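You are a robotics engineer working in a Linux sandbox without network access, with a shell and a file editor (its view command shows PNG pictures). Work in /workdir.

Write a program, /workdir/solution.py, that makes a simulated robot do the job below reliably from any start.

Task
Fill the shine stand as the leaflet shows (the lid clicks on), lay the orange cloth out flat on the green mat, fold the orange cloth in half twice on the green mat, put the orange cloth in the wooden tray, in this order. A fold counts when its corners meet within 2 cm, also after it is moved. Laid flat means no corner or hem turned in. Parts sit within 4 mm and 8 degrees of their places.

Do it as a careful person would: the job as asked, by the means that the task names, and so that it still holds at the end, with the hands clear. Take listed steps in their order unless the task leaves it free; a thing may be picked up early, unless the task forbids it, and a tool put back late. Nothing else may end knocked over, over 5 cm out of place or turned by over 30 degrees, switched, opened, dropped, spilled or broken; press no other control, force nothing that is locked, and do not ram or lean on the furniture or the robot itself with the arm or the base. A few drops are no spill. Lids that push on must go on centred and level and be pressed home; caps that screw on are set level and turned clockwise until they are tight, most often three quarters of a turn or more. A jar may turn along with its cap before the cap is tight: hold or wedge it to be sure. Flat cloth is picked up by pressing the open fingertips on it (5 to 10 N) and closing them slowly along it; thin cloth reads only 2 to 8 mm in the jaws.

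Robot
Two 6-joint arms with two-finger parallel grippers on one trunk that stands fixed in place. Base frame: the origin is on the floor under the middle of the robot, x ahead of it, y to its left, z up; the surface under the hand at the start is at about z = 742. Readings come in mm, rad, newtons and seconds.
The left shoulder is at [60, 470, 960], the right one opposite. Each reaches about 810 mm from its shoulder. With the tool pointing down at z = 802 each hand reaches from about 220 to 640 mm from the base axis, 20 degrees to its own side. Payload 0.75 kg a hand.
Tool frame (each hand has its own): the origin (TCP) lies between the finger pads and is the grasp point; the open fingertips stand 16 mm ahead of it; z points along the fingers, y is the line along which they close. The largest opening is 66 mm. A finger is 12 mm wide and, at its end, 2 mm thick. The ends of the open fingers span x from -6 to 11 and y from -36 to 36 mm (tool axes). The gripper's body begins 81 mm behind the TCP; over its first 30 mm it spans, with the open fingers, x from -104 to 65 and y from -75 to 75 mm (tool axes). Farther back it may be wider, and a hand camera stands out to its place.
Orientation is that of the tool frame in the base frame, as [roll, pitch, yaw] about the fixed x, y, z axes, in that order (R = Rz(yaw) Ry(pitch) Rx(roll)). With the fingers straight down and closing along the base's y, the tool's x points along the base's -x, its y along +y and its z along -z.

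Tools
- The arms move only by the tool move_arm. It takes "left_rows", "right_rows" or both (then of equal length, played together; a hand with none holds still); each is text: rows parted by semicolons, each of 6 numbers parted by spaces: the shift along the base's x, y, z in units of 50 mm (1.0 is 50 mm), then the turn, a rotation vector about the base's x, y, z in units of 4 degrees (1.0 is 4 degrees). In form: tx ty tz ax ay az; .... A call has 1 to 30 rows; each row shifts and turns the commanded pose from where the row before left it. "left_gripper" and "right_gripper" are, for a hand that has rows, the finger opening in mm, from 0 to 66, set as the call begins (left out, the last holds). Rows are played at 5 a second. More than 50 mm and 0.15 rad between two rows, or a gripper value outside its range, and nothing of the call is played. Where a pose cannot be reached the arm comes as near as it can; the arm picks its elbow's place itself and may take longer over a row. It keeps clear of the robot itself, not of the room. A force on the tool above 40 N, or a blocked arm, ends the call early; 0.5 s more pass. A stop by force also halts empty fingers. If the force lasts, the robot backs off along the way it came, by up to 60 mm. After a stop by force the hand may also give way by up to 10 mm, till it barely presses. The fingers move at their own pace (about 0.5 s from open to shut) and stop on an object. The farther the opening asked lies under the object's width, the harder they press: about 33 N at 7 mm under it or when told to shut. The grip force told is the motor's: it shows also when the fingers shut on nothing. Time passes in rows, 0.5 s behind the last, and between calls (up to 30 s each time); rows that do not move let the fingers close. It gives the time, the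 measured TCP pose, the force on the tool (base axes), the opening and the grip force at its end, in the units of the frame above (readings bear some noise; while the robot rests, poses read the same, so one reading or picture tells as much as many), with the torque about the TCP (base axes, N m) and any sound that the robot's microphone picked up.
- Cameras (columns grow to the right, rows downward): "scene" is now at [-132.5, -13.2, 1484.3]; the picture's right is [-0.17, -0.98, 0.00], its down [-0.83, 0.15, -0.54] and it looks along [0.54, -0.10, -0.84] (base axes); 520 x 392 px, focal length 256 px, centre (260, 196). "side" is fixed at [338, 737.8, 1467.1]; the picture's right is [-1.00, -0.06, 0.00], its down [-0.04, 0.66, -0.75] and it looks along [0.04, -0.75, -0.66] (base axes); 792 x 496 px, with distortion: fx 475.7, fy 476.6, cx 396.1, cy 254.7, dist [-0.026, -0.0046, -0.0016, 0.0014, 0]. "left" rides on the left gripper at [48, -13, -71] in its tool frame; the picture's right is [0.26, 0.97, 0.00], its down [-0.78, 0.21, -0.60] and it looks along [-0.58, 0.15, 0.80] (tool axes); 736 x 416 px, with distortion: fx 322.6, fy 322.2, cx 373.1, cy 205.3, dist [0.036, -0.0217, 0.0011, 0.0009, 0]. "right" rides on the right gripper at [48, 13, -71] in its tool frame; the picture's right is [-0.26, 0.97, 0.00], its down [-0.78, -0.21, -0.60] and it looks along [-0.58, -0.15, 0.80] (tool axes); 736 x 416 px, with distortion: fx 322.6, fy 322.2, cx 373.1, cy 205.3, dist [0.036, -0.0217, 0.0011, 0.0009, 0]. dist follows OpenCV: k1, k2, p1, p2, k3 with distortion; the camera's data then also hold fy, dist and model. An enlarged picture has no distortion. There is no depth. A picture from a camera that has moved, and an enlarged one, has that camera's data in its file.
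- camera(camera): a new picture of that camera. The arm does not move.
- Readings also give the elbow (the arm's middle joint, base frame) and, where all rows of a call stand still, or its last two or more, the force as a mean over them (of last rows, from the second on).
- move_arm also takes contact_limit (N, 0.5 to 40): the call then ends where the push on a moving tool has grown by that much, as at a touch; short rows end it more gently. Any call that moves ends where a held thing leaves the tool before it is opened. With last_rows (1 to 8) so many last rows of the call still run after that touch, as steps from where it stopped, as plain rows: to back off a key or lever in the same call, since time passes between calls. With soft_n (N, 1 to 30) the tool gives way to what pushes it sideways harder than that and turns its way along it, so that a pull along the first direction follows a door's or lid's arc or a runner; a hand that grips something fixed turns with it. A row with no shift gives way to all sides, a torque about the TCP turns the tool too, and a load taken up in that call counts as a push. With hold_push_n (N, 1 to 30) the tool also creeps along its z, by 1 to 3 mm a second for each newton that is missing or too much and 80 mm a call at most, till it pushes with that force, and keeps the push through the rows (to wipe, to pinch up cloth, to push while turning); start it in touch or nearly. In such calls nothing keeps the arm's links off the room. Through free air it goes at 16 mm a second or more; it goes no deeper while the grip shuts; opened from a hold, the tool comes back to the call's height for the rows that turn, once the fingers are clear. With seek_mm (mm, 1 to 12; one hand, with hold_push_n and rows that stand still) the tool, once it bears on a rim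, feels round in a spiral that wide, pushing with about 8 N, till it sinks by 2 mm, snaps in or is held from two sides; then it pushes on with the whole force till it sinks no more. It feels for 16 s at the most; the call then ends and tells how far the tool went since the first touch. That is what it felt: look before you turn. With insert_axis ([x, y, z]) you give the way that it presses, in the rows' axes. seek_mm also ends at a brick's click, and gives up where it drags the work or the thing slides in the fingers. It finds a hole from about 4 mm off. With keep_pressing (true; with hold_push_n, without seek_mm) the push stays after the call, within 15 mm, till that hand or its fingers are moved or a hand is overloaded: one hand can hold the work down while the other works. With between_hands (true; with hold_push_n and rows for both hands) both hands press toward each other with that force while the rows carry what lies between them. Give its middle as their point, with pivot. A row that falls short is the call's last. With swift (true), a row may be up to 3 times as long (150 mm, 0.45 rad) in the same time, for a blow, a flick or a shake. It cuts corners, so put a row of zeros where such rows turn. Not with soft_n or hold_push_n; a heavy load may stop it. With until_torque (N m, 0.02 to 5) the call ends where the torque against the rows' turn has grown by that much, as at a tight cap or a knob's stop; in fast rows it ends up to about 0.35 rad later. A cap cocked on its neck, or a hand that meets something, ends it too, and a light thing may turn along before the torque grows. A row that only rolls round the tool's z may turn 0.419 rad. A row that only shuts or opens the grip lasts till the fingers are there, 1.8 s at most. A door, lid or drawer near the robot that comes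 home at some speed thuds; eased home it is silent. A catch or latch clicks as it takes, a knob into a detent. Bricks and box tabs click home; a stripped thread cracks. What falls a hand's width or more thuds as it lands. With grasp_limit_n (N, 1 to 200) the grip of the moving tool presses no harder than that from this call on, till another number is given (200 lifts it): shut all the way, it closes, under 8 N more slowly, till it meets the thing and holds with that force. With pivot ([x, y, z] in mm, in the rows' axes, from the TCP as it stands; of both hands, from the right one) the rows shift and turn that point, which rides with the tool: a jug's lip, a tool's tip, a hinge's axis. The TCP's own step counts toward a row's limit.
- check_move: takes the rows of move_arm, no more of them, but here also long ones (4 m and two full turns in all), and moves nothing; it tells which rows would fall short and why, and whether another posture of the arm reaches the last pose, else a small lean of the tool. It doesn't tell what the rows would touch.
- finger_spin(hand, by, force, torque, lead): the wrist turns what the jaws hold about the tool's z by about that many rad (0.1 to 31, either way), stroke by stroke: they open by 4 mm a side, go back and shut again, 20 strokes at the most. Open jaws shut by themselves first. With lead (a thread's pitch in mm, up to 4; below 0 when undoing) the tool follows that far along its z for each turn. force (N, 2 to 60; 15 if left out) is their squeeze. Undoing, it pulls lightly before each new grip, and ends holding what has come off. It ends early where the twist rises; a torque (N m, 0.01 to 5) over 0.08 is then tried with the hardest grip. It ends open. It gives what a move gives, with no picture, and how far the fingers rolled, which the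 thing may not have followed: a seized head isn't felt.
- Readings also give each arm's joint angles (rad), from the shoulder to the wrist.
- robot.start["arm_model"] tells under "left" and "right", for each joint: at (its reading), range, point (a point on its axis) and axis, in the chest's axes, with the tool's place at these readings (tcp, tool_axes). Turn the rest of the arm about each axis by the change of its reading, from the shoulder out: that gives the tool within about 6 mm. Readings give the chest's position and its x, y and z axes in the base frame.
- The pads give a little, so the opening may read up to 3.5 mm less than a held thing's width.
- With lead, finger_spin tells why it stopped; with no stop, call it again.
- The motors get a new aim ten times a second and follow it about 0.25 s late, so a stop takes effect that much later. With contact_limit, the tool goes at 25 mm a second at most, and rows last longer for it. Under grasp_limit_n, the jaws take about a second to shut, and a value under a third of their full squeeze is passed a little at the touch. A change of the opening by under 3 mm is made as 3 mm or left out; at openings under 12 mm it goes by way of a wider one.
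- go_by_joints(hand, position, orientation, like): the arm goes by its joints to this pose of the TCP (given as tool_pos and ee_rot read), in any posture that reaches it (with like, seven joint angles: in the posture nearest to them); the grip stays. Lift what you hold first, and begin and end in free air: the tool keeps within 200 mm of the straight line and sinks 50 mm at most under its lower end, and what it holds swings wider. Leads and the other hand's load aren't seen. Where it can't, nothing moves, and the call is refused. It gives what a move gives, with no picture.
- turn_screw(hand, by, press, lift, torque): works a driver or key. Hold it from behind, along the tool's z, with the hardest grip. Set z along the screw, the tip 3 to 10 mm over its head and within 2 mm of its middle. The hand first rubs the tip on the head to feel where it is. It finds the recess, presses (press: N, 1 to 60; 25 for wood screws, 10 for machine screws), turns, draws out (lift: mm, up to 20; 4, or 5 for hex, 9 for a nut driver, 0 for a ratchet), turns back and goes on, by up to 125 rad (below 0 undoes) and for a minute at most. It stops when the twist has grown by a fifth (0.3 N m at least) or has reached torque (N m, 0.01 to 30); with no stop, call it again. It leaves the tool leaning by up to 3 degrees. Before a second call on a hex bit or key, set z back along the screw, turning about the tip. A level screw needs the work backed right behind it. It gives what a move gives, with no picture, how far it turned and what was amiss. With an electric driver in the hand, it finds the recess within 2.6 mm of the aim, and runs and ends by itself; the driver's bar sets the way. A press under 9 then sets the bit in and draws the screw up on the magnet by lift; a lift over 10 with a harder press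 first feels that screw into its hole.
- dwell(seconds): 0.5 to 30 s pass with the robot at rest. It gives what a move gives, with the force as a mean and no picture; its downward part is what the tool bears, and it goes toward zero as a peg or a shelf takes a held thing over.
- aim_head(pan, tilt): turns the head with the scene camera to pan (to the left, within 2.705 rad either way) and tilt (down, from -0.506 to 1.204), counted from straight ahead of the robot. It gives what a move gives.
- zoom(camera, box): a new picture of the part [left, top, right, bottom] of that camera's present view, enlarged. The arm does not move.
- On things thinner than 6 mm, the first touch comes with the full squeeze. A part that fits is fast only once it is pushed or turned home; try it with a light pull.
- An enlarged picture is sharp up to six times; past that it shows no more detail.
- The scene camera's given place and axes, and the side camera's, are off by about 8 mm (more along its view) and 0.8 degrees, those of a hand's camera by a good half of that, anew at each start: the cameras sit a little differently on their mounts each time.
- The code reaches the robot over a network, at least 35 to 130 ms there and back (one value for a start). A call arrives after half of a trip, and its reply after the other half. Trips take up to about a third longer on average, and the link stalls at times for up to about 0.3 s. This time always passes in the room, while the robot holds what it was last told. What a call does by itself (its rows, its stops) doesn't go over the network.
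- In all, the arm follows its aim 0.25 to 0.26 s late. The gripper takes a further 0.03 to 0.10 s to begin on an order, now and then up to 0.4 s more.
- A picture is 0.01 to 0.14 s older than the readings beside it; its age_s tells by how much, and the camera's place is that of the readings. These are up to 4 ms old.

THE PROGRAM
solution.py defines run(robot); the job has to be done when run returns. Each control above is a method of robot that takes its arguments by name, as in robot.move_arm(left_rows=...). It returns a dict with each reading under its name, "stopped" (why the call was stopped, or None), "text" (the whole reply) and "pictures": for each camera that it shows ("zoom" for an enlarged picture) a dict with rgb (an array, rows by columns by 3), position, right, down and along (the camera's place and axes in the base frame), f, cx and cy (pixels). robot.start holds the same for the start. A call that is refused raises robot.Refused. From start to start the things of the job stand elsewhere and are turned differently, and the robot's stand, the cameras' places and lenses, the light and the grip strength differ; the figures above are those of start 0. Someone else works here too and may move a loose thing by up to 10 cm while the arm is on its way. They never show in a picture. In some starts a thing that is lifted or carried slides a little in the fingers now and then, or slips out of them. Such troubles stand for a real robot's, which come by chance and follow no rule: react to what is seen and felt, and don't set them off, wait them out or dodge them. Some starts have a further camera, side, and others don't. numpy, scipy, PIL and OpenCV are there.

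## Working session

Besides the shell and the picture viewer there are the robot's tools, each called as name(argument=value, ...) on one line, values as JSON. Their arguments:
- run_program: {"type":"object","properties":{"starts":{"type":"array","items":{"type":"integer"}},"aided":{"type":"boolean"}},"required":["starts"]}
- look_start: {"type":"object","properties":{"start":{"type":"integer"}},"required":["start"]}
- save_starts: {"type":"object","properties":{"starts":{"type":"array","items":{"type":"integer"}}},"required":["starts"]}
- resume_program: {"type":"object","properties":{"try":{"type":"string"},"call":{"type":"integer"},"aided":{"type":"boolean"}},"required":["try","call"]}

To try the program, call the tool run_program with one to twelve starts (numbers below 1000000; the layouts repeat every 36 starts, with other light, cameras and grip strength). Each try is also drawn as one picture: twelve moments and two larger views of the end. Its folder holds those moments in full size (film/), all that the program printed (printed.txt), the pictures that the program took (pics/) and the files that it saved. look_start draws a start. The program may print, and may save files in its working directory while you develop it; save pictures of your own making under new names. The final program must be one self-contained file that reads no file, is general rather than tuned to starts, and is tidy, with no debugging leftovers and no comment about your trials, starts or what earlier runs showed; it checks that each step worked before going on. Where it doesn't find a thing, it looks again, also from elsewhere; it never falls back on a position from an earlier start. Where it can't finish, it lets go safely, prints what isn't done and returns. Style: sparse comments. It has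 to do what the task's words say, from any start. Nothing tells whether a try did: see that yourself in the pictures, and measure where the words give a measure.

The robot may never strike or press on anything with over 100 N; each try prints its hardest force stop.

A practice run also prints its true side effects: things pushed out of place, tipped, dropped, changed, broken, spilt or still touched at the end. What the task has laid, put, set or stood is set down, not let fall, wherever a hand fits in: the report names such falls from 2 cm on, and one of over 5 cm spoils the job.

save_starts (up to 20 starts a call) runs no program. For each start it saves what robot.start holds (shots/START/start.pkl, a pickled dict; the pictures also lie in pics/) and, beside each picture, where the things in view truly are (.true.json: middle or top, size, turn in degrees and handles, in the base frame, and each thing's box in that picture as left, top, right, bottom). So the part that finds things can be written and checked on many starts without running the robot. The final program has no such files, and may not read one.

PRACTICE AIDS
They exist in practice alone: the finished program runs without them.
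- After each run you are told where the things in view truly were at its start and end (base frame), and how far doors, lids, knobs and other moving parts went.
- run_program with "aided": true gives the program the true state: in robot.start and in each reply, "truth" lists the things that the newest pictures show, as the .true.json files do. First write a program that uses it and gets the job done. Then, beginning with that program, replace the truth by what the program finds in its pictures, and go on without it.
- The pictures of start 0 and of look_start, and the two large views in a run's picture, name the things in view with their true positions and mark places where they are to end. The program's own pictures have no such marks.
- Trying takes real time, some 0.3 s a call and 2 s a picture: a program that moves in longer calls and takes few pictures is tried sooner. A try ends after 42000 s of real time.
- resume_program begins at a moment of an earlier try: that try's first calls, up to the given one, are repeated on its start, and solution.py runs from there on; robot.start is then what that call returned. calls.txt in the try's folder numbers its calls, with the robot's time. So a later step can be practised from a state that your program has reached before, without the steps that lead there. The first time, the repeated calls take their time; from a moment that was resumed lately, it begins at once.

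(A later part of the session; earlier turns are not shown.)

```bash
cd /workdir && cat src/fill.py src/main.py
```

```text
from devlib import *
from calib import *
from things import *
from clear import *

# ---------------------------------------------------------------- filling the stand

POCKET_FLOOR, HOLDER_TOP, HOLDER_DEPTH, LID_SEAT = 8.0, 28.0, 24.0, 21.0
PAD = np.array([2.5, 0.0, 10.0])
GRIP_TILTS = [0, 8, -8, 16, -16, 22, -22, 28, -28, 34, -34, 40, -40, 48, 56]  # degrees off the part's axis
FALLEN_TILTS = [40, -40, 48, -48, 56, -56, 64, -64, 72, -72, 80, -80, 88]
ROBOT_BASE = Solid(Pose([-120, 0, 0]), (300, 700), 0, 870)
TABLE = Solid(Pose([0, 0, 0]), (2000, 2000), 0, TABLE_Z - 4)
DOUBT = []  # DEV


class Part:
    """A loose part: where the fingertips take it, and its seat and the rim round that on the stand."""

    def __init__(self, kind, width, tip_z, spot, seat_z, rim_z, foot=TABLE_Z):
        self.kind, self.width, self.tip_z, self.foot = kind, width, tip_z, foot
        self.seat, self.depth = at_height(spot, seat_z), rim_z - seat_z
        self.rise = kind.height - tip_z + 14
        self.pose = self.doubted = self.stood = self.seen_in = None
        self.pieces = kind.pieces  # those that it is known by where it is now
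        # Astray or in the hand, the dauber's wooden shaft shows before wood and brass.
        self.stray_pieces = [(points, ANY_EDGE if kind is DAUBER and tint is YELLOW else tint)
                             for points, tint in kind.pieces]
        self.turns = np.radians(np.arange(-180, 180, 180 if kind.period else 15))
        half = kind.half + kind.radius
        self.points = (block(np.r_[-half, 0], np.r_[half, kind.height], 10) if kind.period
                       else lathe((kind.radius, 0), (kind.radius, kind.height))[::3])

    @property
    def solid(self):
        return Solid(self.pose, self.kind.half, self.kind.radius, self.pose.p[2] + self.kind.height)

    @property
    def fallen(self):
        return self.pose.R[2, 2] < 0.7

    def grip(self, yaw, tilt, shift):
        """The tool's pose in the part's frame."""
        axes = rot_z(yaw) @ rot_y(-tilt) @ TOOL_DOWN
        height = self.tip_z + 6 * np.cos(tilt) + 6 * abs(np.sin(tilt))
        return Pose(height * UP + shift * towards(yaw) - axes @ PAD, axes)


class Filling:
    def __init__(self, rig, mat):
        self.rig, self.mat, self.arm = rig, mat, rig.left
        self.tin = Part(TIN, 52, 13, TIN_POCKET, POCKET_FLOOR, STAND_TOP)
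        self.lid = Part(LID, 54, 2, TIN_POCKET, POCKET_FLOOR + LID_SEAT, POCKET_FLOOR + TIN.height)
        self.brush = Part(BRUSH, 34, 15, SLOT, POCKET_FLOOR, STAND_TOP)
        self.bottle = Part(BOTTLE, 31, 28, BOTTLE_POCKET, POCKET_FLOOR, STAND_TOP)
        self.dauber = Part(DAUBER, 24, 82, BUSH, POCKET_FLOOR, BUSH_TOP, TABLE_Z + HOLDER_TOP - HOLDER_DEPTH)
        self.parts = [self.tin, self.lid, self.brush, self.bottle, self.dauber]
        self.middle = mat.apply([-40, 340, 0])
        self.stand, self.fixed = None, [ROBOT_BASE]

    def solids(self, but=None):
        return self.fixed + [part.solid for part in self.parts if part is not but and part.pose]

    def close_views(self, point):
        views = [look_from_hand(self.rig, self.arm, point, turn) for turn in (-0.9, 0.4)]
        self.rig.park(self.arm)
        return views

    def head_view(self, point, radius):
        view = self.rig.head_view(point, radius)
        hide_arm(view, self.arm)
        return view

    def outlooks(self):
        """Views of the stand's surroundings, each with the half sides of what to search in it."""
        yield self.head_view(self.middle + 20 * UP, 330), (260, 280)
        yield self.head_view(self.middle + 20 * UP, 450), (330, 400)
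        for shift in ((-90, -70, 0), (-90, 80, 0), (70, 80, 0), (70, -70, 0)):
            view = look_from_hand(self.rig, self.arm, self.middle + shift, distance=260)
            self.rig.park(self.arm)
            yield view, (330, 400)

    def locate(self, part, view, half):
        """Finds a loose part on the table or on top of the stand."""
        pose, support = part.kind.search(view, self.middle, half, part.foot)
        if pose:
            top = view.project(pose.p + part.kind.height * UP)
            raised = view.on_level(top, TABLE_Z + STAND_TOP + part.kind.height)
            if box_distance(self.stand.local(raised), STAND.half, 0) < 0:
                pose, support = part.kind.search(view, raised, (90, 90), TABLE_Z + STAND_TOP)
        log('   ', part.kind.name, round(support, 2), end='')  # DEV
        if support > part.kind.enough:
            part.pose, part.stood, part.seen_in, part.pieces = pose, pose, view, part.kind.pieces
        return support > part.kind.enough

    def locate_leaning(self, overview):
        """Finds the dauber by its head where it leans in its holder or in the bush, perhaps stuck halfway."""
        part, head = self.dauber, DAUBER.pieces[:1]
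        for foot, depth in (part.stood, HOLDER_DEPTH), (self.goal(part), part.depth):
            views = self.close_views(foot.p + DAUBER.height * UP) + [overview]
            starts = [(depth, np.zeros(3))] + [(depth / 2, lean) for lean in circle(np.zeros(3), 0.15, 6)[0]]
            pose, support = max((fit_pose(views, head, foot @ Pose(depth * UP, rot(lean)) @ Pose(-sunk * UP),
                                          [0, 0, 5, 0.1, 0.1, 0], (14, 9, 6, 3, 1.5), sunk * UP)
                                 for sunk, lean in starts), key=lambda fit: fit[1])
            log('  leaning', depth, round(support, 2), foot.twist_to(pose) * S6, ptruth(self.rig, self.mat, part.kind, pose))  # DEV
            keep('leaning', views, foot, pose)  # DEV
            if support > 0.6:
                part.pose, part.pieces = pose, head
                return True
        return False

    def locate_fallen(self, part, overview):
        """Finds a tall part on its side where the picture has changed since it stood."""
        middle, level = part.kind.height / 2 * UP, TABLE_Z + part.kind.radius
        hide(part.seen_in, part.stood.apply(middle + (part.points - middle) * [1.35, 1.35, 1.12]))
        spots = changed_spots(part.seen_in, overview, level_grid(self.middle, (330, 400), level))
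        if len(spots) < 150:
            return False
        centre = spots.mean(0)
        axis = np.linalg.svd(spots - centre, full_matrices=False)[2][0]
        along = (spots - centre) @ axis
        pixel = overview.project(centre + axis * (along.min() + along.max()) / 2)
        views = self.close_views(centre) + [overview]
        starts = [Pose(overview.on_level(pixel, level + rise), rot_z(heading(way)) @ rot_y(np.pi / 2)) @ Pose(-middle)
                  for rise in (0, 9, 18) for way in (axis, -axis)]
        pose, support = max((fit_pose(views, part.stray_pieces, start, [5, 5, 5, 0.15, 0.15, 0], (14, 9, 6, 3, 1.5),
                                      middle) for start in starts), key=lambda fit: fit[1])
        log('  fallen', len(spots), round(support, 2), pose.apply(middle), pose.R[:, 2], ptruth(self.rig, self.mat, part.kind, pose))  # DEV
        keep('fallen', views, part.seen_in, pose)  # DEV
        if support > 0.6:
            part.pose, part.pieces = pose, part.stray_pieces
        return support > 0.6

    def locate_upset(self, part, overview):
        if part is self.dauber and self.locate_leaning(overview):
            return True
        return part in (self.bottle, self.dauber) and self.locate_fallen(part, overview)

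    def survey(self, first):
        """Looks for the parts from first on."""
        for count, (view, half) in enumerate(self.outlooks()):
            found = [self.locate(part, view, half) for part in self.parts[self.parts.index(first):]]
            log()  # DEV
            if found[0] or (count == 0 and first.stood and self.locate_upset(first, view)):
                return view
            keep('lost', view)  # DEV
        raise Trouble("the %s was not found" % first.kind.name)

    def find_stand(self):
        for view, half in self.outlooks():
            self.stand, support = STAND.search(view, self.middle, half)
            if support > STAND.enough:
                break
        else:
            raise Trouble("the shine stand was not found")
        plate = find_plate(view, self.middle, (300, 400))
        self.survey(self.dauber)
        pose, support = STAND.refine(self.close_views(self.stand.p + STAND_TOP * UP), self.stand)
        log('stand', round(support, 2), self.mat.local(self.stand.p), self.mat.local(pose.p), round((pose.yaw - self.mat.yaw) * 57, 2))  # DEV
        if support > STAND.enough:
            self.stand = pose
        self.fixed += [Solid(self.stand, STAND.half, 0, TABLE_Z + STAND_TOP),
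                       post(self.stand.apply(at_height(BUSH, 0)), 12, TABLE_Z + BUSH_TOP),
                       Solid(Pose(self.dauber.pose.p, self.mat.R), (20, 20), 0, TABLE_Z + HOLDER_TOP + 2)]
        if plate:
            self.fixed += [Solid(*plate, 1, TABLE_Z + 9), Solid(plate[0], plate[1] - 15, 0, TABLE_Z + 28)]

    def goal(self, part):
        if part is self.lid:
            return Pose(self.tin.pose.p + LID_SEAT * UP)
        return self.stand @ Pose(part.seat, rot_z(np.pi / 2))

    def plan(self, part):
        """A grip and the part's pose in its seat; a slot that is too far otherwise is entered leaning."""
        goal = self.goal(part)
        for lean in (0, 0.2, 0.28) if part is self.brush else (0,):
            planned = self.roomiest(part, Pose(goal.p + 14 * lean * UP, rot_y(-lean) @ goal.R))
            if planned:
                log('lean', lean)  # DEV
                return planned
        raise Trouble("the %s is out of reach" % part.kind.name)

    def merit(self, tool, points, solids):
        """How much room the hand has at that pose, less the strain on the arm."""
        arm = self.arm
        if not (arm.can_take(tool) and arm.can_take(tool.shifted(45 * UP))):
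            return -np.inf
        q = arm.joints_for(tool)
        return min(clearance(tool, solids, points), 12) - 0.5 * q[5] ** 2 - 2 * q[3] ** 2 - 25 * max(0, q[1] - 0.85)

    def roomiest(self, part, goal):
        """The grip and the turn of the goal that leave the hand most room; None if there are none."""
        solids, turns = self.solids(part) + [TABLE] * int(part.fallen), part.turns
        wide, narrow = hand_points(min(66, part.width + 14)), hand_points(min(66, part.width + 8))
        best = (-25 if part.fallen else -np.inf,)
        for shift in (0, 12, -12) if part.kind.period else (0,):
            for tilt in np.radians(FALLEN_TILTS if part.fallen else GRIP_TILTS):
                grips = [part.grip(turn, tilt, shift) for turn in turns]
                taking = np.array([self.merit(part.pose @ grip, wide, solids) for grip in grips])
                setting = np.array([self.merit(goal @ grip, narrow, solids[:1] + solids[2:]) for grip in grips])
                score = (min(taking.max(), setting.max()) + 0.2 * (taking.max() + setting.max())
                         - 8 * abs(tilt) - 0.05 * abs(shift))
                if score > best[0]:
                    best = score, grips[taking.argmax()], turns[setting.argmax()] - turns[taking.argmax()]
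                    chosen = np.round([score, taking.max(), setting.max(), shift, tilt * 57.3])  # DEV
        if len(best) == 1:
            return None
        log('plan', part.kind.name, chosen)  # DEV
        return best[1], goal.turned(best[2])

    def turned_clear(self, part, goal, grip):
        """The goal, turned where a changed grip would leave the hand too little room at it."""
        beside = [solid for solid in self.solids(part) if not solid.covers(goal.p)]
        hand = hand_points(min(66, part.width + 8))
        turns = sorted(part.turns, key=abs)
        merits = [min(self.merit(goal.turned(turn) @ grip, hand, beside), 3) - 3 * abs(turn) for turn in turns]
        if np.argmax(merits): log('  TURNED', turns[np.argmax(merits)], merits[0], max(merits))  # DEV
        return goal.turned(turns[np.argmax(merits)])

    def travel(self, goal, points, solids, **options):
        """Goes to goal at the lowest height at which points, in the tool's frame, pass over everything."""
        arm = self.arm
        for lift in range(0, 160, 8):
            height = max(arm.aim.p[2], goal.p[2]) + lift
            ends = [arm.eased(Pose(at_height(pose.p, height), pose.R), 10) for pose in (arm.aim, goal)]
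            if min(clearance(pose, solids, points) for pose in arm.line(*ends, 24)) > 9:
                break
        return self.rig.move({arm: ends + [goal]}, step=30, rest=3, **options)

    def withdraw(self, rise):
        arm = self.arm
        top = at_height(arm.aim.p, max(arm.aim.p[2] + rise + 10, TABLE_Z + 160))
        way = [arm.eased(arm.aim.shifted(rise * UP), 6), arm.easy_tool(top, arm.aim.yaw), arm.home]
        if not self.rig.move({arm: way}, free=False):
            self.rig.move({arm: [arm.easy_tool(top, arm.aim.yaw), arm.home]})

    @property
    def holding(self):
        return self.arm.opening > 5

    def take(self, part):
        """Grips the part; returns the grip and the part's pose in its seat, or None."""
        rig, arm = self.rig, self.arm
        overview = self.survey(part)
        grip, goal = self.plan(part)
        expected, opening = part.pose, min(66, part.width + 14)
        if not self.travel((expected @ grip).shifted(part.rise * UP), hand_points(66), self.solids(), grip=66):
            return None
        view = hand_view(rig, arm)
        turn = 0.03 if part.kind.period else 0
        pose, support = fit_pose([view], part.pieces, expected, [1, 1, 1, 0, 0, turn])
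        log('  near', round(support, 2), pose.p - expected.p, ptruth(rig, self.mat, part.kind, pose))  # DEV
        keep(part.kind.name + ' near', view, pose)  # DEV
        if support < 0.45 or norm(expected.twist_to(pose) * [1, 1, 1, 0, 0, 60]) > 5:
            # It has been moved, or it lies askew: that shows if it is found in the same place again.
            again = part.doubted is not None and norm(part.doubted - expected.p) < 3
            part.doubted = expected.p
            if not again:
                return None
            pose, support = fit_pose([view, overview], part.pieces, expected, [5, 5, 5, 0.15, 0.15, 3 * turn],
                                     (12, 8, 5, 3, 1.5))
            log('  askew', round(support, 2), expected.twist_to(pose) * S6, ptruth(rig, self.mat, part.kind, pose))  # DEV
        if support > 0.45:
            part.pose = pose
        tool = part.pose @ grip
        rig.move({arm: [tool.shifted((part.rise - 8) * UP)]}, grip=opening)
        rig.settle({arm: tool.shifted((part.rise - 9) * UP)}, 1.5, 2)
        if rig.move({arm: [tool]}, step=8, rest=1) and arm.pose.p[2] < tool.p[2] + 4:
            rig.move({arm: [tool]}, grip=0, grasp_limit_n=25, free=False)
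            st(rig, '  shut', arm)  # DEV
            if abs(arm.opening - part.width) < 5:
                grip = part.pose.inverse() @ arm.pose
                return grip.shifted(-grip.R[:, 1] * (grip.p @ grip.R[:, 1])), goal
            rig.move({arm: [tool]}, grip=opening, free=False)
        return None

    def in_hand(self, part, grip):
        """Where the tool is on the held part, as the hand and the head see it."""
        arm = self.arm
        if arm.opening < part.width - 5:
            # It has slid down and hangs by its narrow top.
            grip = grip.shifted((part.kind.height - 8 - grip.apply(PAD)[2]) * UP)
        middle = arm.pose.apply(grip.local(part.kind.height / 2 * UP))
        views = [hand_view(self.rig, arm), self.head_view(middle, 140)]
        local = [view.placed(arm.pose.inverse() @ view.pose) for view in views]
        pieces = [(grip.local(points), tint) for points, tint in part.stray_pieces]
        spread = [3, 0.5, 2, 0 if part is self.brush else 0.005, 0.06, 0.005]
        slip, support = max((fit_pose(local, pieces, Pose(np.zeros(3)), spread, reaches, PAD)
                             for reaches in ((3, 1.5, 0.8), (6, 3, 1.5, 0.8), (14, 9, 6, 3, 1.5, 0.8))),
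                            key=lambda fit: fit[1])
        log('  in hand', round(support, 2), slip.apply(PAD) - PAD, np.degrees(rotvec(slip.R)), ptruth(self.rig, self.mat, part.kind, arm.pose @ slip @ grip.inverse()))  # DEV
        keep(part.kind.name + ' held', views, arm.pose, grip, slip)  # DEV
        return grip @ slip.inverse() if support > 0.3 else grip

    def insert(self, tool, depth):
        """Lowers the held part by depth past a rim, stirring where it catches."""
        rig, arm = self.rig, self.arm
        tool = tool.shifted(-0.8 * towards(arm.outward(tool.p)))
        rig.move({arm: [tool.shifted((depth + 4) * UP)]}, step=5, rest=1)
        rig.settle({arm: tool.shifted((depth + 3) * UP)}, 1.0, 2)
        height, radii = depth, [3.5, 2.5, 2.5, 1.5]
        ways = np.r_[circle(np.zeros(3), 1, 12)[0], np.zeros((1, 3))]
        for _ in range(10):
            level = height - 4.5 if height > max(depth - 7, 4.5) else min(height - 7, -1.5)
            rig.move({arm: [tool.shifted(level * UP)]}, step=2.5, rest=1, free=False)
            before, height = height, arm.pose.p[2] - tool.p[2]
            caught = height > min(before - 1, depth - 2.5)
            st(rig, '  down %.1f' % height, arm)  # DEV
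            if height < (3.5 if caught else 2.5) or (caught and not radii) or not self.holding:
                break
            if caught:
                radius = radii.pop()
                rig.play({arm: [arm.straining(tool.shifted(height * UP + radius * way), 2.5 * way - 4.5 * UP)
                                for way in ways]}, free=False)
                height = arm.pose.p[2] - tool.p[2]
                st(rig, '  stir', arm)  # DEV
                arm.aim_anew()
        return height < 3.5 and self.holding

    def carry(self, part, grip, goal, depth):
        """Brings the held part into a seat of that depth; returns the last grip and whether it sank home."""
        rig, arm = self.rig, self.arm
        rig.move({arm: [arm.aim.shifted((36 if part is self.dauber else 12) * UP)]}, step=8, free=False)
        for _ in range(5):
            points = np.r_[hand_points(part.width), grip.local(part.points)]
            if self.holding:
                goal = self.turned_clear(part, goal, grip)
                self.travel((goal @ grip).shifted((depth + 12) * UP), points, self.solids(part))
            if not self.holding:
                break
            planned, grip = grip, self.in_hand(part, grip)
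            if norm(planned.twist_to(grip)[3:]) < 0.1 and self.insert(goal @ grip, depth):
                return grip, True
            peek(rig, goal.p + 25 * UP, 90)  # DEV
        return grip, False

    def press_lid(self, snaps):
        """Presses on the lid with the shut fingertips until it clicks."""
        rig, arm = self.rig, self.arm
        top = self.lid.pose.p + LID.height * UP
        tool = arm.easy_tool(top, arm.outward(top))
        tool = tool.shifted(-tool.R @ FINGERTIP)
        rig.move({arm: [tool.shifted(12 * UP)]}, grip=0, rest=3)
        rig.move({arm: [tool.shifted(1.5 * UP)]}, step=3, free=False)
        for force in (8, 16, 23, 29, 34, 38):
            if not rig.move({arm: [arm.aim]}, rows=3, rest=1, push=-force * UP) or rig.snaps > snaps:
                break
        st(rig, '  pressed %d' % force, arm)  # DEV
        rig.move({arm: [tool.shifted(3 * UP), tool.shifted(25 * UP)]}, rows=3, free=False)
        rig.move({arm: [arm.aim]}, grip=66, rest=2, free=False)

    def sits(self, part, goal, views):
        """Whether the pictures show the part in its seat."""
        if part is self.dauber:
            pose, support = fit_pose(views, DAUBER.pieces[:1], goal, [0, 0, 1.5, 0.05, 0.05, 0], (9, 5, 3, 1.5))
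        else:
            turns = [0, 0.02, 0.02] if part is self.brush else [0.02, 0.02, 0]
            pose, support = fit_pose(views, part.kind.pieces, goal, [1.5, 1.5, 1.5] + turns)
        middle = part.kind.height / 2 * UP
        log('  placed', round(support, 2), pose.apply(middle) - goal.apply(middle), goal.twist_to(pose)[3:] * 57, ptruth(self.rig, self.mat, part.kind, goal))  # DEV
        keep(part.kind.name + ' placed', views, pose)  # DEV
        part.pose = Pose(at_height(pose.apply(middle), goal.p[2]), goal.R)
        return (support > 0.3 and norm(pose.apply(middle) - goal.apply(middle)) < 5
                and norm(goal.twist_to(pose)[3:]) < 0.07)

    def checked(self, part, view):
        """Whether the part is in its seat; in doubt it is looked at from two more sides."""
        goal = self.goal(part)
        overview = self.head_view(goal.p + 30 * UP, 140)
        if self.sits(part, goal, [view, overview]):
            if DOUBT: log('  DOUBT', self.sits(part, goal, self.close_views(goal.p + part.kind.height * UP) + [overview]))  # DEV
            return True
        return self.sits(part, goal, self.close_views(goal.p + part.kind.height * UP) + [overview])

    def put(self, part):
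        rig, arm = self.rig, self.arm
        taken = self.take(part)
        if not taken:
            self.withdraw(part.rise)
            return False
        (grip, goal), snaps = taken, rig.snaps
        grip, home = self.carry(part, grip, goal, part.depth)
        if self.holding and not home:
            back = part.stood if part.fallen else part.pose
            self.carry(part, grip, back, HOLDER_DEPTH if part is self.dauber else 3)
        if self.holding:
            rig.move({arm: [arm.pose]}, rows=2, push=-2 * UP)
            rig.move({arm: [arm.aim]}, grip=min(66, part.width + 10), free=False)
        rig.move({arm: [arm.eased(arm.aim.shifted(part.rise * UP), 6)]}, step=12, rest=3, free=False)
        if home and part is self.lid:
            part.pose = goal
            self.press_lid(snaps)
            home = rig.snaps > snaps
        view = hand_view(rig, arm)
        self.withdraw(20)
        return home and self.checked(part, view)

    def fill(self):
        self.find_stand()
        for part in self.parts:
            if not any(self.put(part) for _ in range(5)):
                raise Trouble("the %s could not be set in its place" % part.kind.name)
        log('ALL FILLED'); snap(self.rig, 'stand', self.stand.p + 30 * UP, 200); checkpoint(self.rig, self.mat, 'filled')  # DEV
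from fill import *
from cloth import *

# ---------------------------------------------------------------- the job

def get_ready(rig):
    """Finds the mat and calibrates the cameras and the hands on it."""
    for arm in rig.arms:
        rig.jump(arm, arm.home)
    mat = find_mat(rig)
    calibrate_hands(rig, mat)
    rig.park()
    return recentre(rig, mat)


def run(robot):
    robot = Proxy(robot)  # DEV
    rig = Rig(robot)
    to_do = ["fill the shine stand", "lay the cloth flat and fold it twice", "put the cloth in the tray"]
    try:
        mat = get_ready(rig)
        TM.append(np.array(robot.truth['green mat']['top'])); side_init(rig)  # DEV
        filling = Filling(rig, mat)
        filling.fill()
        to_do.pop(0)
        rig.obstacles = filling.solids()[1:]
        folding = Folding(rig, mat)
        folding.fold()
        to_do.pop(0)
        folding.put_away()
        print("The job is done.")
        log('DONE')  # DEV
    except (Trouble, robot.Refused) as trouble:
        print("Stopped: %s. Not done: %s." % (trouble, "; ".join(to_do)))
        log('TROUBLE', trouble)  # DEV
        let_go(rig)
```

```bash
cd /workdir && cat src/things.py
```

```text
from core import *
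from calib import *

# ---------------------------------------------------------------- rigid things

# Weights on the logarithms of red, green and blue that tell a piece from what is round it.
DARK, LIGHT, BLUE, YELLOW, RED = np.array([[-0.2, -0.3, -0.3], [0, 0.2, 0.7], [-0.6, 0, 0.6], [0.4, 0.3, -0.7],
                                           [0.8, -1.1, 0.3]])
ANY_EDGE = np.zeros(3)


def lathe(*rings, at=(0, 0)):
    """Points on circles, each given as (radius, height)."""
    return np.concatenate([circle(at_height(at, z), radius, 48)[0] for radius, z in rings])


def slab(half_x, half_y, low, high, rounding=0.0, at=(0, 0)):
    ball = lathe(*[(np.cos(a), np.sin(a)) for a in np.linspace(-1.5, 1.5, 9)])[::3] if rounding else np.zeros((1, 3))
    corners = [(at[0] + x * (half_x - rounding), at[1] + y * (half_y - rounding), z)
               for x in (-1, 1) for y in (-1, 1) for z in (low + rounding, high - rounding)]
    return np.concatenate([corner + rounding * ball for corner in corners])


def log_colours(rgb):
    return np.log(blur(rgb, 0.7) + 8)


def silhouette(view, pose, pieces):
    """Points, pixels, outward normals and tints along the outlines of convex pieces, the top one first."""
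    found, hulls = [], []
    for points, tint in pieces:
        pixels = view.project(pose.apply(points)).astype(np.float32)
        ring = cv2.convexHull(pixels, clockwise=True, returnPoints=False)[:, 0]
        ring = np.r_[ring, ring[0]]
        run = np.r_[0, np.cumsum(norm(np.diff(points[ring], axis=0)))]
        stops = np.linspace(0, run[-1], int(np.clip(run[-1] / 3, 16, 90)), endpoint=False) + 0.1
        spots, ahead = (np.stack([np.interp(stops + shift, run, column) for column in points[ring].T], -1)
                        for shift in (0, 0.2))
        at, normals = view.across(pose.apply(spots), (ahead - spots) @ pose.R.T)
        keep = view.inside(at, 3) & (sample(view.hidden, at[None])[0] == 0)
        for hull in hulls:
            keep &= [cv2.pointPolygonTest(hull, (float(x), float(y)), True) < -1 for x, y in at]
        hulls.append(pixels[ring])
        found.append((spots[keep], at[keep], normals[keep], np.tile(tint, (keep.sum(), 1))))
    return join(found)


def match_edges(view, colours, pose, pieces, reach):
    """Finds the pieces' outlines within reach mm; also tells how many points were sought."""
    points, pixels, normals, tints = silhouette(view, pose, pieces)
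    if len(points) == 0:
        return (points, pixels, normals), 0
    span = np.ceil(max(reach * view.scale(pose.apply(points)).mean(), 2))
    offsets = np.arange(-span, span + 0.1, 0.5)
    changes = -np.gradient(profiles(colours, pixels, normals, offsets, (-1, 0, 1)), axis=1)
    unsigned = 0.55 * np.minimum(norm(changes), 0.1 + 0.1 * norm(changes))
    slopes = np.where(tints.any(1)[:, None], (changes * tints[:, None]).sum(2), unsigned)
    shift, height = peaks(slopes * (1 - 0.5 * (offsets / span) ** 2), offsets)
    keep = height > 0.018
    return (points[keep], (pixels + shift[:, None] * normals)[keep], normals[keep]), len(points)


def fit_pose(views, pieces, pose, spread, reaches=(6, 3, 1.5, 0.8), pivot=(0, 0, 0)):
    """The pose that fits the pictures best, and the share of the outline that is seen there.

    spread tells how far the pose may shift along, and turn about, its own axes at pivot."""
    colours = [log_colours(view.rgb) for view in views]
    free = np.diag(np.array(spread, float))[np.flatnonzero(spread)]
    x, support = np.zeros(len(free)), 0.0

    def place(x):
        return pose @ Pose(pivot).moved(x @ free) @ Pose(pivot).inverse()

    def errors(x):
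        moved = place(x)
        return np.concatenate([misfit(view, moved.apply(points), pixels, normals)
                               for view, (points, pixels, normals) in zip(views, matches)])

    for reach in reaches:
        matches, sought = zip(*[match_edges(*pair, place(x), pieces, reach) for pair in zip(views, colours)])
        if len(errors(x)) < 14:
            return pose, 0.0
        slack = max(0.5, reach * views[0].scale(pose.apply(pivot)) / 4)
        x = solve(lambda x: np.r_[errors(x), x * 0.5], x, np.full(len(x), 0.1), loss="cauchy", f_scale=slack).x
        support = (np.abs(errors(x)) < 2 * slack).sum() / max(sum(sought), 30)
    return place(x), support


def level_grid(centre, half, z):
    return np.stack(np.mgrid[-half[0]:half[0]:2.0, -half[1]:half[1]:2.0, 0:1], -1)[:, :, 0] + at_height(centre, z)


def shades(view):
    """Red over green, green over blue and brightness, each against the table's wood."""
    logs = log_colours(view.rgb)
    image = np.dstack([logs[..., :2] - logs[..., 1:], logs[..., 1]])
    wood = (np.abs(image[..., :2] - [0.16, 0.4]) < [0.14, 0.2]).all(2) & (view.hidden == 0)
    return image - np.float32(np.median(image[wood], 0) if wood.mean() > 0.05 else [0.15, 0.35, 4.9])


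class Patch:
    """A level cut through a thing, and its shade with the leeway of that."""

    def __init__(self, z, half, radius, shade, leeway):
        self.z, self.half, self.radius, self.shade, self.leeway = z, half, radius, shade, leeway

    def scores(self, view, image, grid, yaws):
        pixels = view.project(grid + self.z * UP)
        like = np.exp(-0.5 * norm((image - self.shade) / self.leeway) ** 2) * (view.hidden == 0)
        plan = sample(like, pixels) * view.inside(pixels)
        size = int(norm(self.half) + self.radius + 10) // 2
        window = 2.0 * np.stack(np.mgrid[-size:size + 1, -size:size + 1], -1)
        scores = []
        for yaw in yaws:
            distance = box_distance(window @ rot_z(yaw)[:2, :2], self.half, self.radius)
            inside, border = distance < 0, (distance > 3) & (distance < 10)
            scores.append(cv2.filter2D(plan, -1, inside / inside.sum() - 0.7 * border / border.sum()))
        return np.maximum(scores, 0)


class Kind:
    """What a thing looks like; its own frame lies in the middle of its foot."""

    def __init__(self, name, half, radius, height, pieces, patches, period=0, enough=0.55):
        self.name, self.half, self.radius, self.height = name, np.array(half, float), radius, height
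        self.pieces, self.patches, self.period, self.enough = pieces, patches, np.radians(period), enough

    def refine(self, views, pose):
        reaches = (24, 12, 6, 3, 1.5, 0.8)[0 if self.half.min() > 100 else 2:]
        return fit_pose(views, self.pieces, pose, [6, 6, 0, 0, 0, 0.08 if self.period else 0], reaches)

    def search(self, view, centre, half, foot=TABLE_Z):
        """The likeliest pose of the thing, standing within half of centre, and its support."""
        grid = level_grid(centre, half, foot)
        yaws = np.radians(np.arange(0, 180, 6)) if self.period else [0.0]
        image = shades(view)
        scores = np.prod([patch.scores(view, image, grid, yaws) for patch in self.patches], 0)
        scores **= 1 / len(self.patches)
        top = scores.max(0)
        cells = np.argwhere((top == ndimage.maximum_filter(top, 11)) & (top > max(0.15, 0.5 * top.max())))
        fits = [self.refine([view], Pose(grid[i, j], rot_z(yaws[scores[:, i, j].argmax()] + turn)))
                for i, j in sorted(cells, key=lambda cell: -top[tuple(cell)])[:4]
                for turn in np.arange(0, max(self.period - 0.1, 0.1), np.pi / 2)]
        return max(fits, key=lambda fit: fit[1], default=(None, 0.0))


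TIN = Kind("wax tin", (0, 0), 26, 29,
           [(lathe((23.05, 29)), DARK)],
           [Patch(29, (0, 0), 22, (0.07, -0.18, -0.8), (0.08, 0.07, 0.35))], enough=0.62)
LID = Kind("tin lid", (0, 0), 27, 10,
           [(lathe((18.5, 10)), BLUE), (lathe((21.3, 10)), YELLOW), (lathe((27, 9), (27, 5)), BLUE)],
           [Patch(9, (0, 0), 26, (-0.56, -0.92, -0.6), (0.2, 0.2, 0.35))])
BRUSH = Kind("brush", (52, 14), 3, 30,
             [(slab(54.7, 16.75, 12.5, 30.2, 4), RED)],
             [Patch(24, (51, 13), 3, (0.56, -0.18, -0.65), (0.2, 0.14, 0.5))], period=180)
BOTTLE = Kind("bottle", (0, 0), 16, 70,
              [(lathe((9.6, 69.7), (9.6, 56.3)), DARK), (lathe((9.6, 56.3), (16, 48.3), (16, 31)), LIGHT),
               (lathe((16, 31), (16, 22.5)), DARK), (lathe((16, 22.5), (16, 0)), BLUE)],
              [Patch(64, (0, 0), 10, (-0.14, -0.32, -1.1), (0.1, 0.12, 0.6)),
               Patch(28, (0, 0), 13, (-0.13, -0.27, 0.3), (0.08, 0.1, 0.35))])
DAUBER = Kind("dauber", (0, 0), 13, 106,
              [(lathe((12.8, 104.3), (11, 88.3)), DARK), (lathe((11.4, 88.3), (11.4, 80)), YELLOW),
               (lathe((5.5, 80), (5.5, 2), (4, 0)), YELLOW)],
              [Patch(98, (0, 0), 13, (-0.02, -0.22, -0.9), (0.08, 0.09, 0.55)),
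               Patch(12, (18, 18), 1, (-0.33, -0.42, -0.5), (0.12, 0.12, 0.5))], enough=0.48)

STAND_TOP, BUSH_TOP = 18.0, 38.0
TIN_POCKET, BOTTLE_POCKET, SLOT, BUSH = (-24.4, 50.1), (-24.4, -45.0), (35.6, 25.0), (35.5, -66.3)
STAND = Kind("shine stand", (65, 90), 0, STAND_TOP,
             [(lathe((5.6, BUSH_TOP), at=BUSH), DARK), (lathe((12, BUSH_TOP), (12, STAND_TOP), at=BUSH), YELLOW),
              (lathe((26.9, STAND_TOP), at=TIN_POCKET), DARK), (lathe((16.8, STAND_TOP), at=BOTTLE_POCKET), DARK),
              (slab(15.1, 52.1, STAND_TOP, STAND_TOP, at=SLOT), DARK)]
             + [(lathe((3.6, STAND_TOP), (2.5, STAND_TOP + 1), at=(56.3 * x, 81.2 * y)), BLUE)
                for x in (-1, 1) for y in (-1, 1)] + [(slab(65, 90, 0, STAND_TOP), YELLOW)],
             [Patch(14, (65, 90), 0, (0.12, 0.16, 0), (0.06, 0.08, 0.5))], period=360)
TRAY = Kind("wooden tray", (128, 114), 0, 26,
            [(slab(127, 113, 0, 25.5, 2), 0.5 * DARK + RED)],
            [Patch(16, (128, 114), 0, (0.2, 0, -0.6), (0.1, 0.12, 0.45))], period=180)


def changed_spots(before, after, grid):
    """The points of the largest patch of grid that looks different in two pictures from one place."""
    colours, seen = [], True
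    for view in before, after:
        pixels = view.project(grid)
        colours.append(np.log(sample(blur(view.rgb, 1.2), pixels) + 30))
        seen = seen & view.inside(pixels) & (sample(view.hidden, pixels) == 0)
    change = colours[1] - colours[0]
    change -= np.median(change[seen], 0)
    changed = np.uint8(seen & (change.std(2) + 0.05 * norm(change) > 0.037))
    return grid[largest_blob(cv2.morphologyEx(changed, cv2.MORPH_CLOSE, disc(2))) > 0]


def find_plate(view, centre, half):
    """The blue plate of the next job, as a pose and half sides; None if it is not in view."""
    grid = level_grid(centre, half, TABLE_Z + 6)
    pixels = view.project(grid)
    blue = (norm((sample(shades(view), pixels)[..., :2] - [-0.45, -0.66])) < 0.17) & view.inside(pixels)
    blue = cv2.morphologyEx(blue.astype(np.uint8), cv2.MORPH_OPEN, disc(2))
    if blue.sum() < 1500:
        return None
    middle, size, angle = cv2.minAreaRect(grid[largest_blob(blue) > 0][:, :2].astype(np.float32))
    return Pose(at_height(middle, TABLE_Z), rot_z(np.radians(angle))), np.array(size) / 2
```

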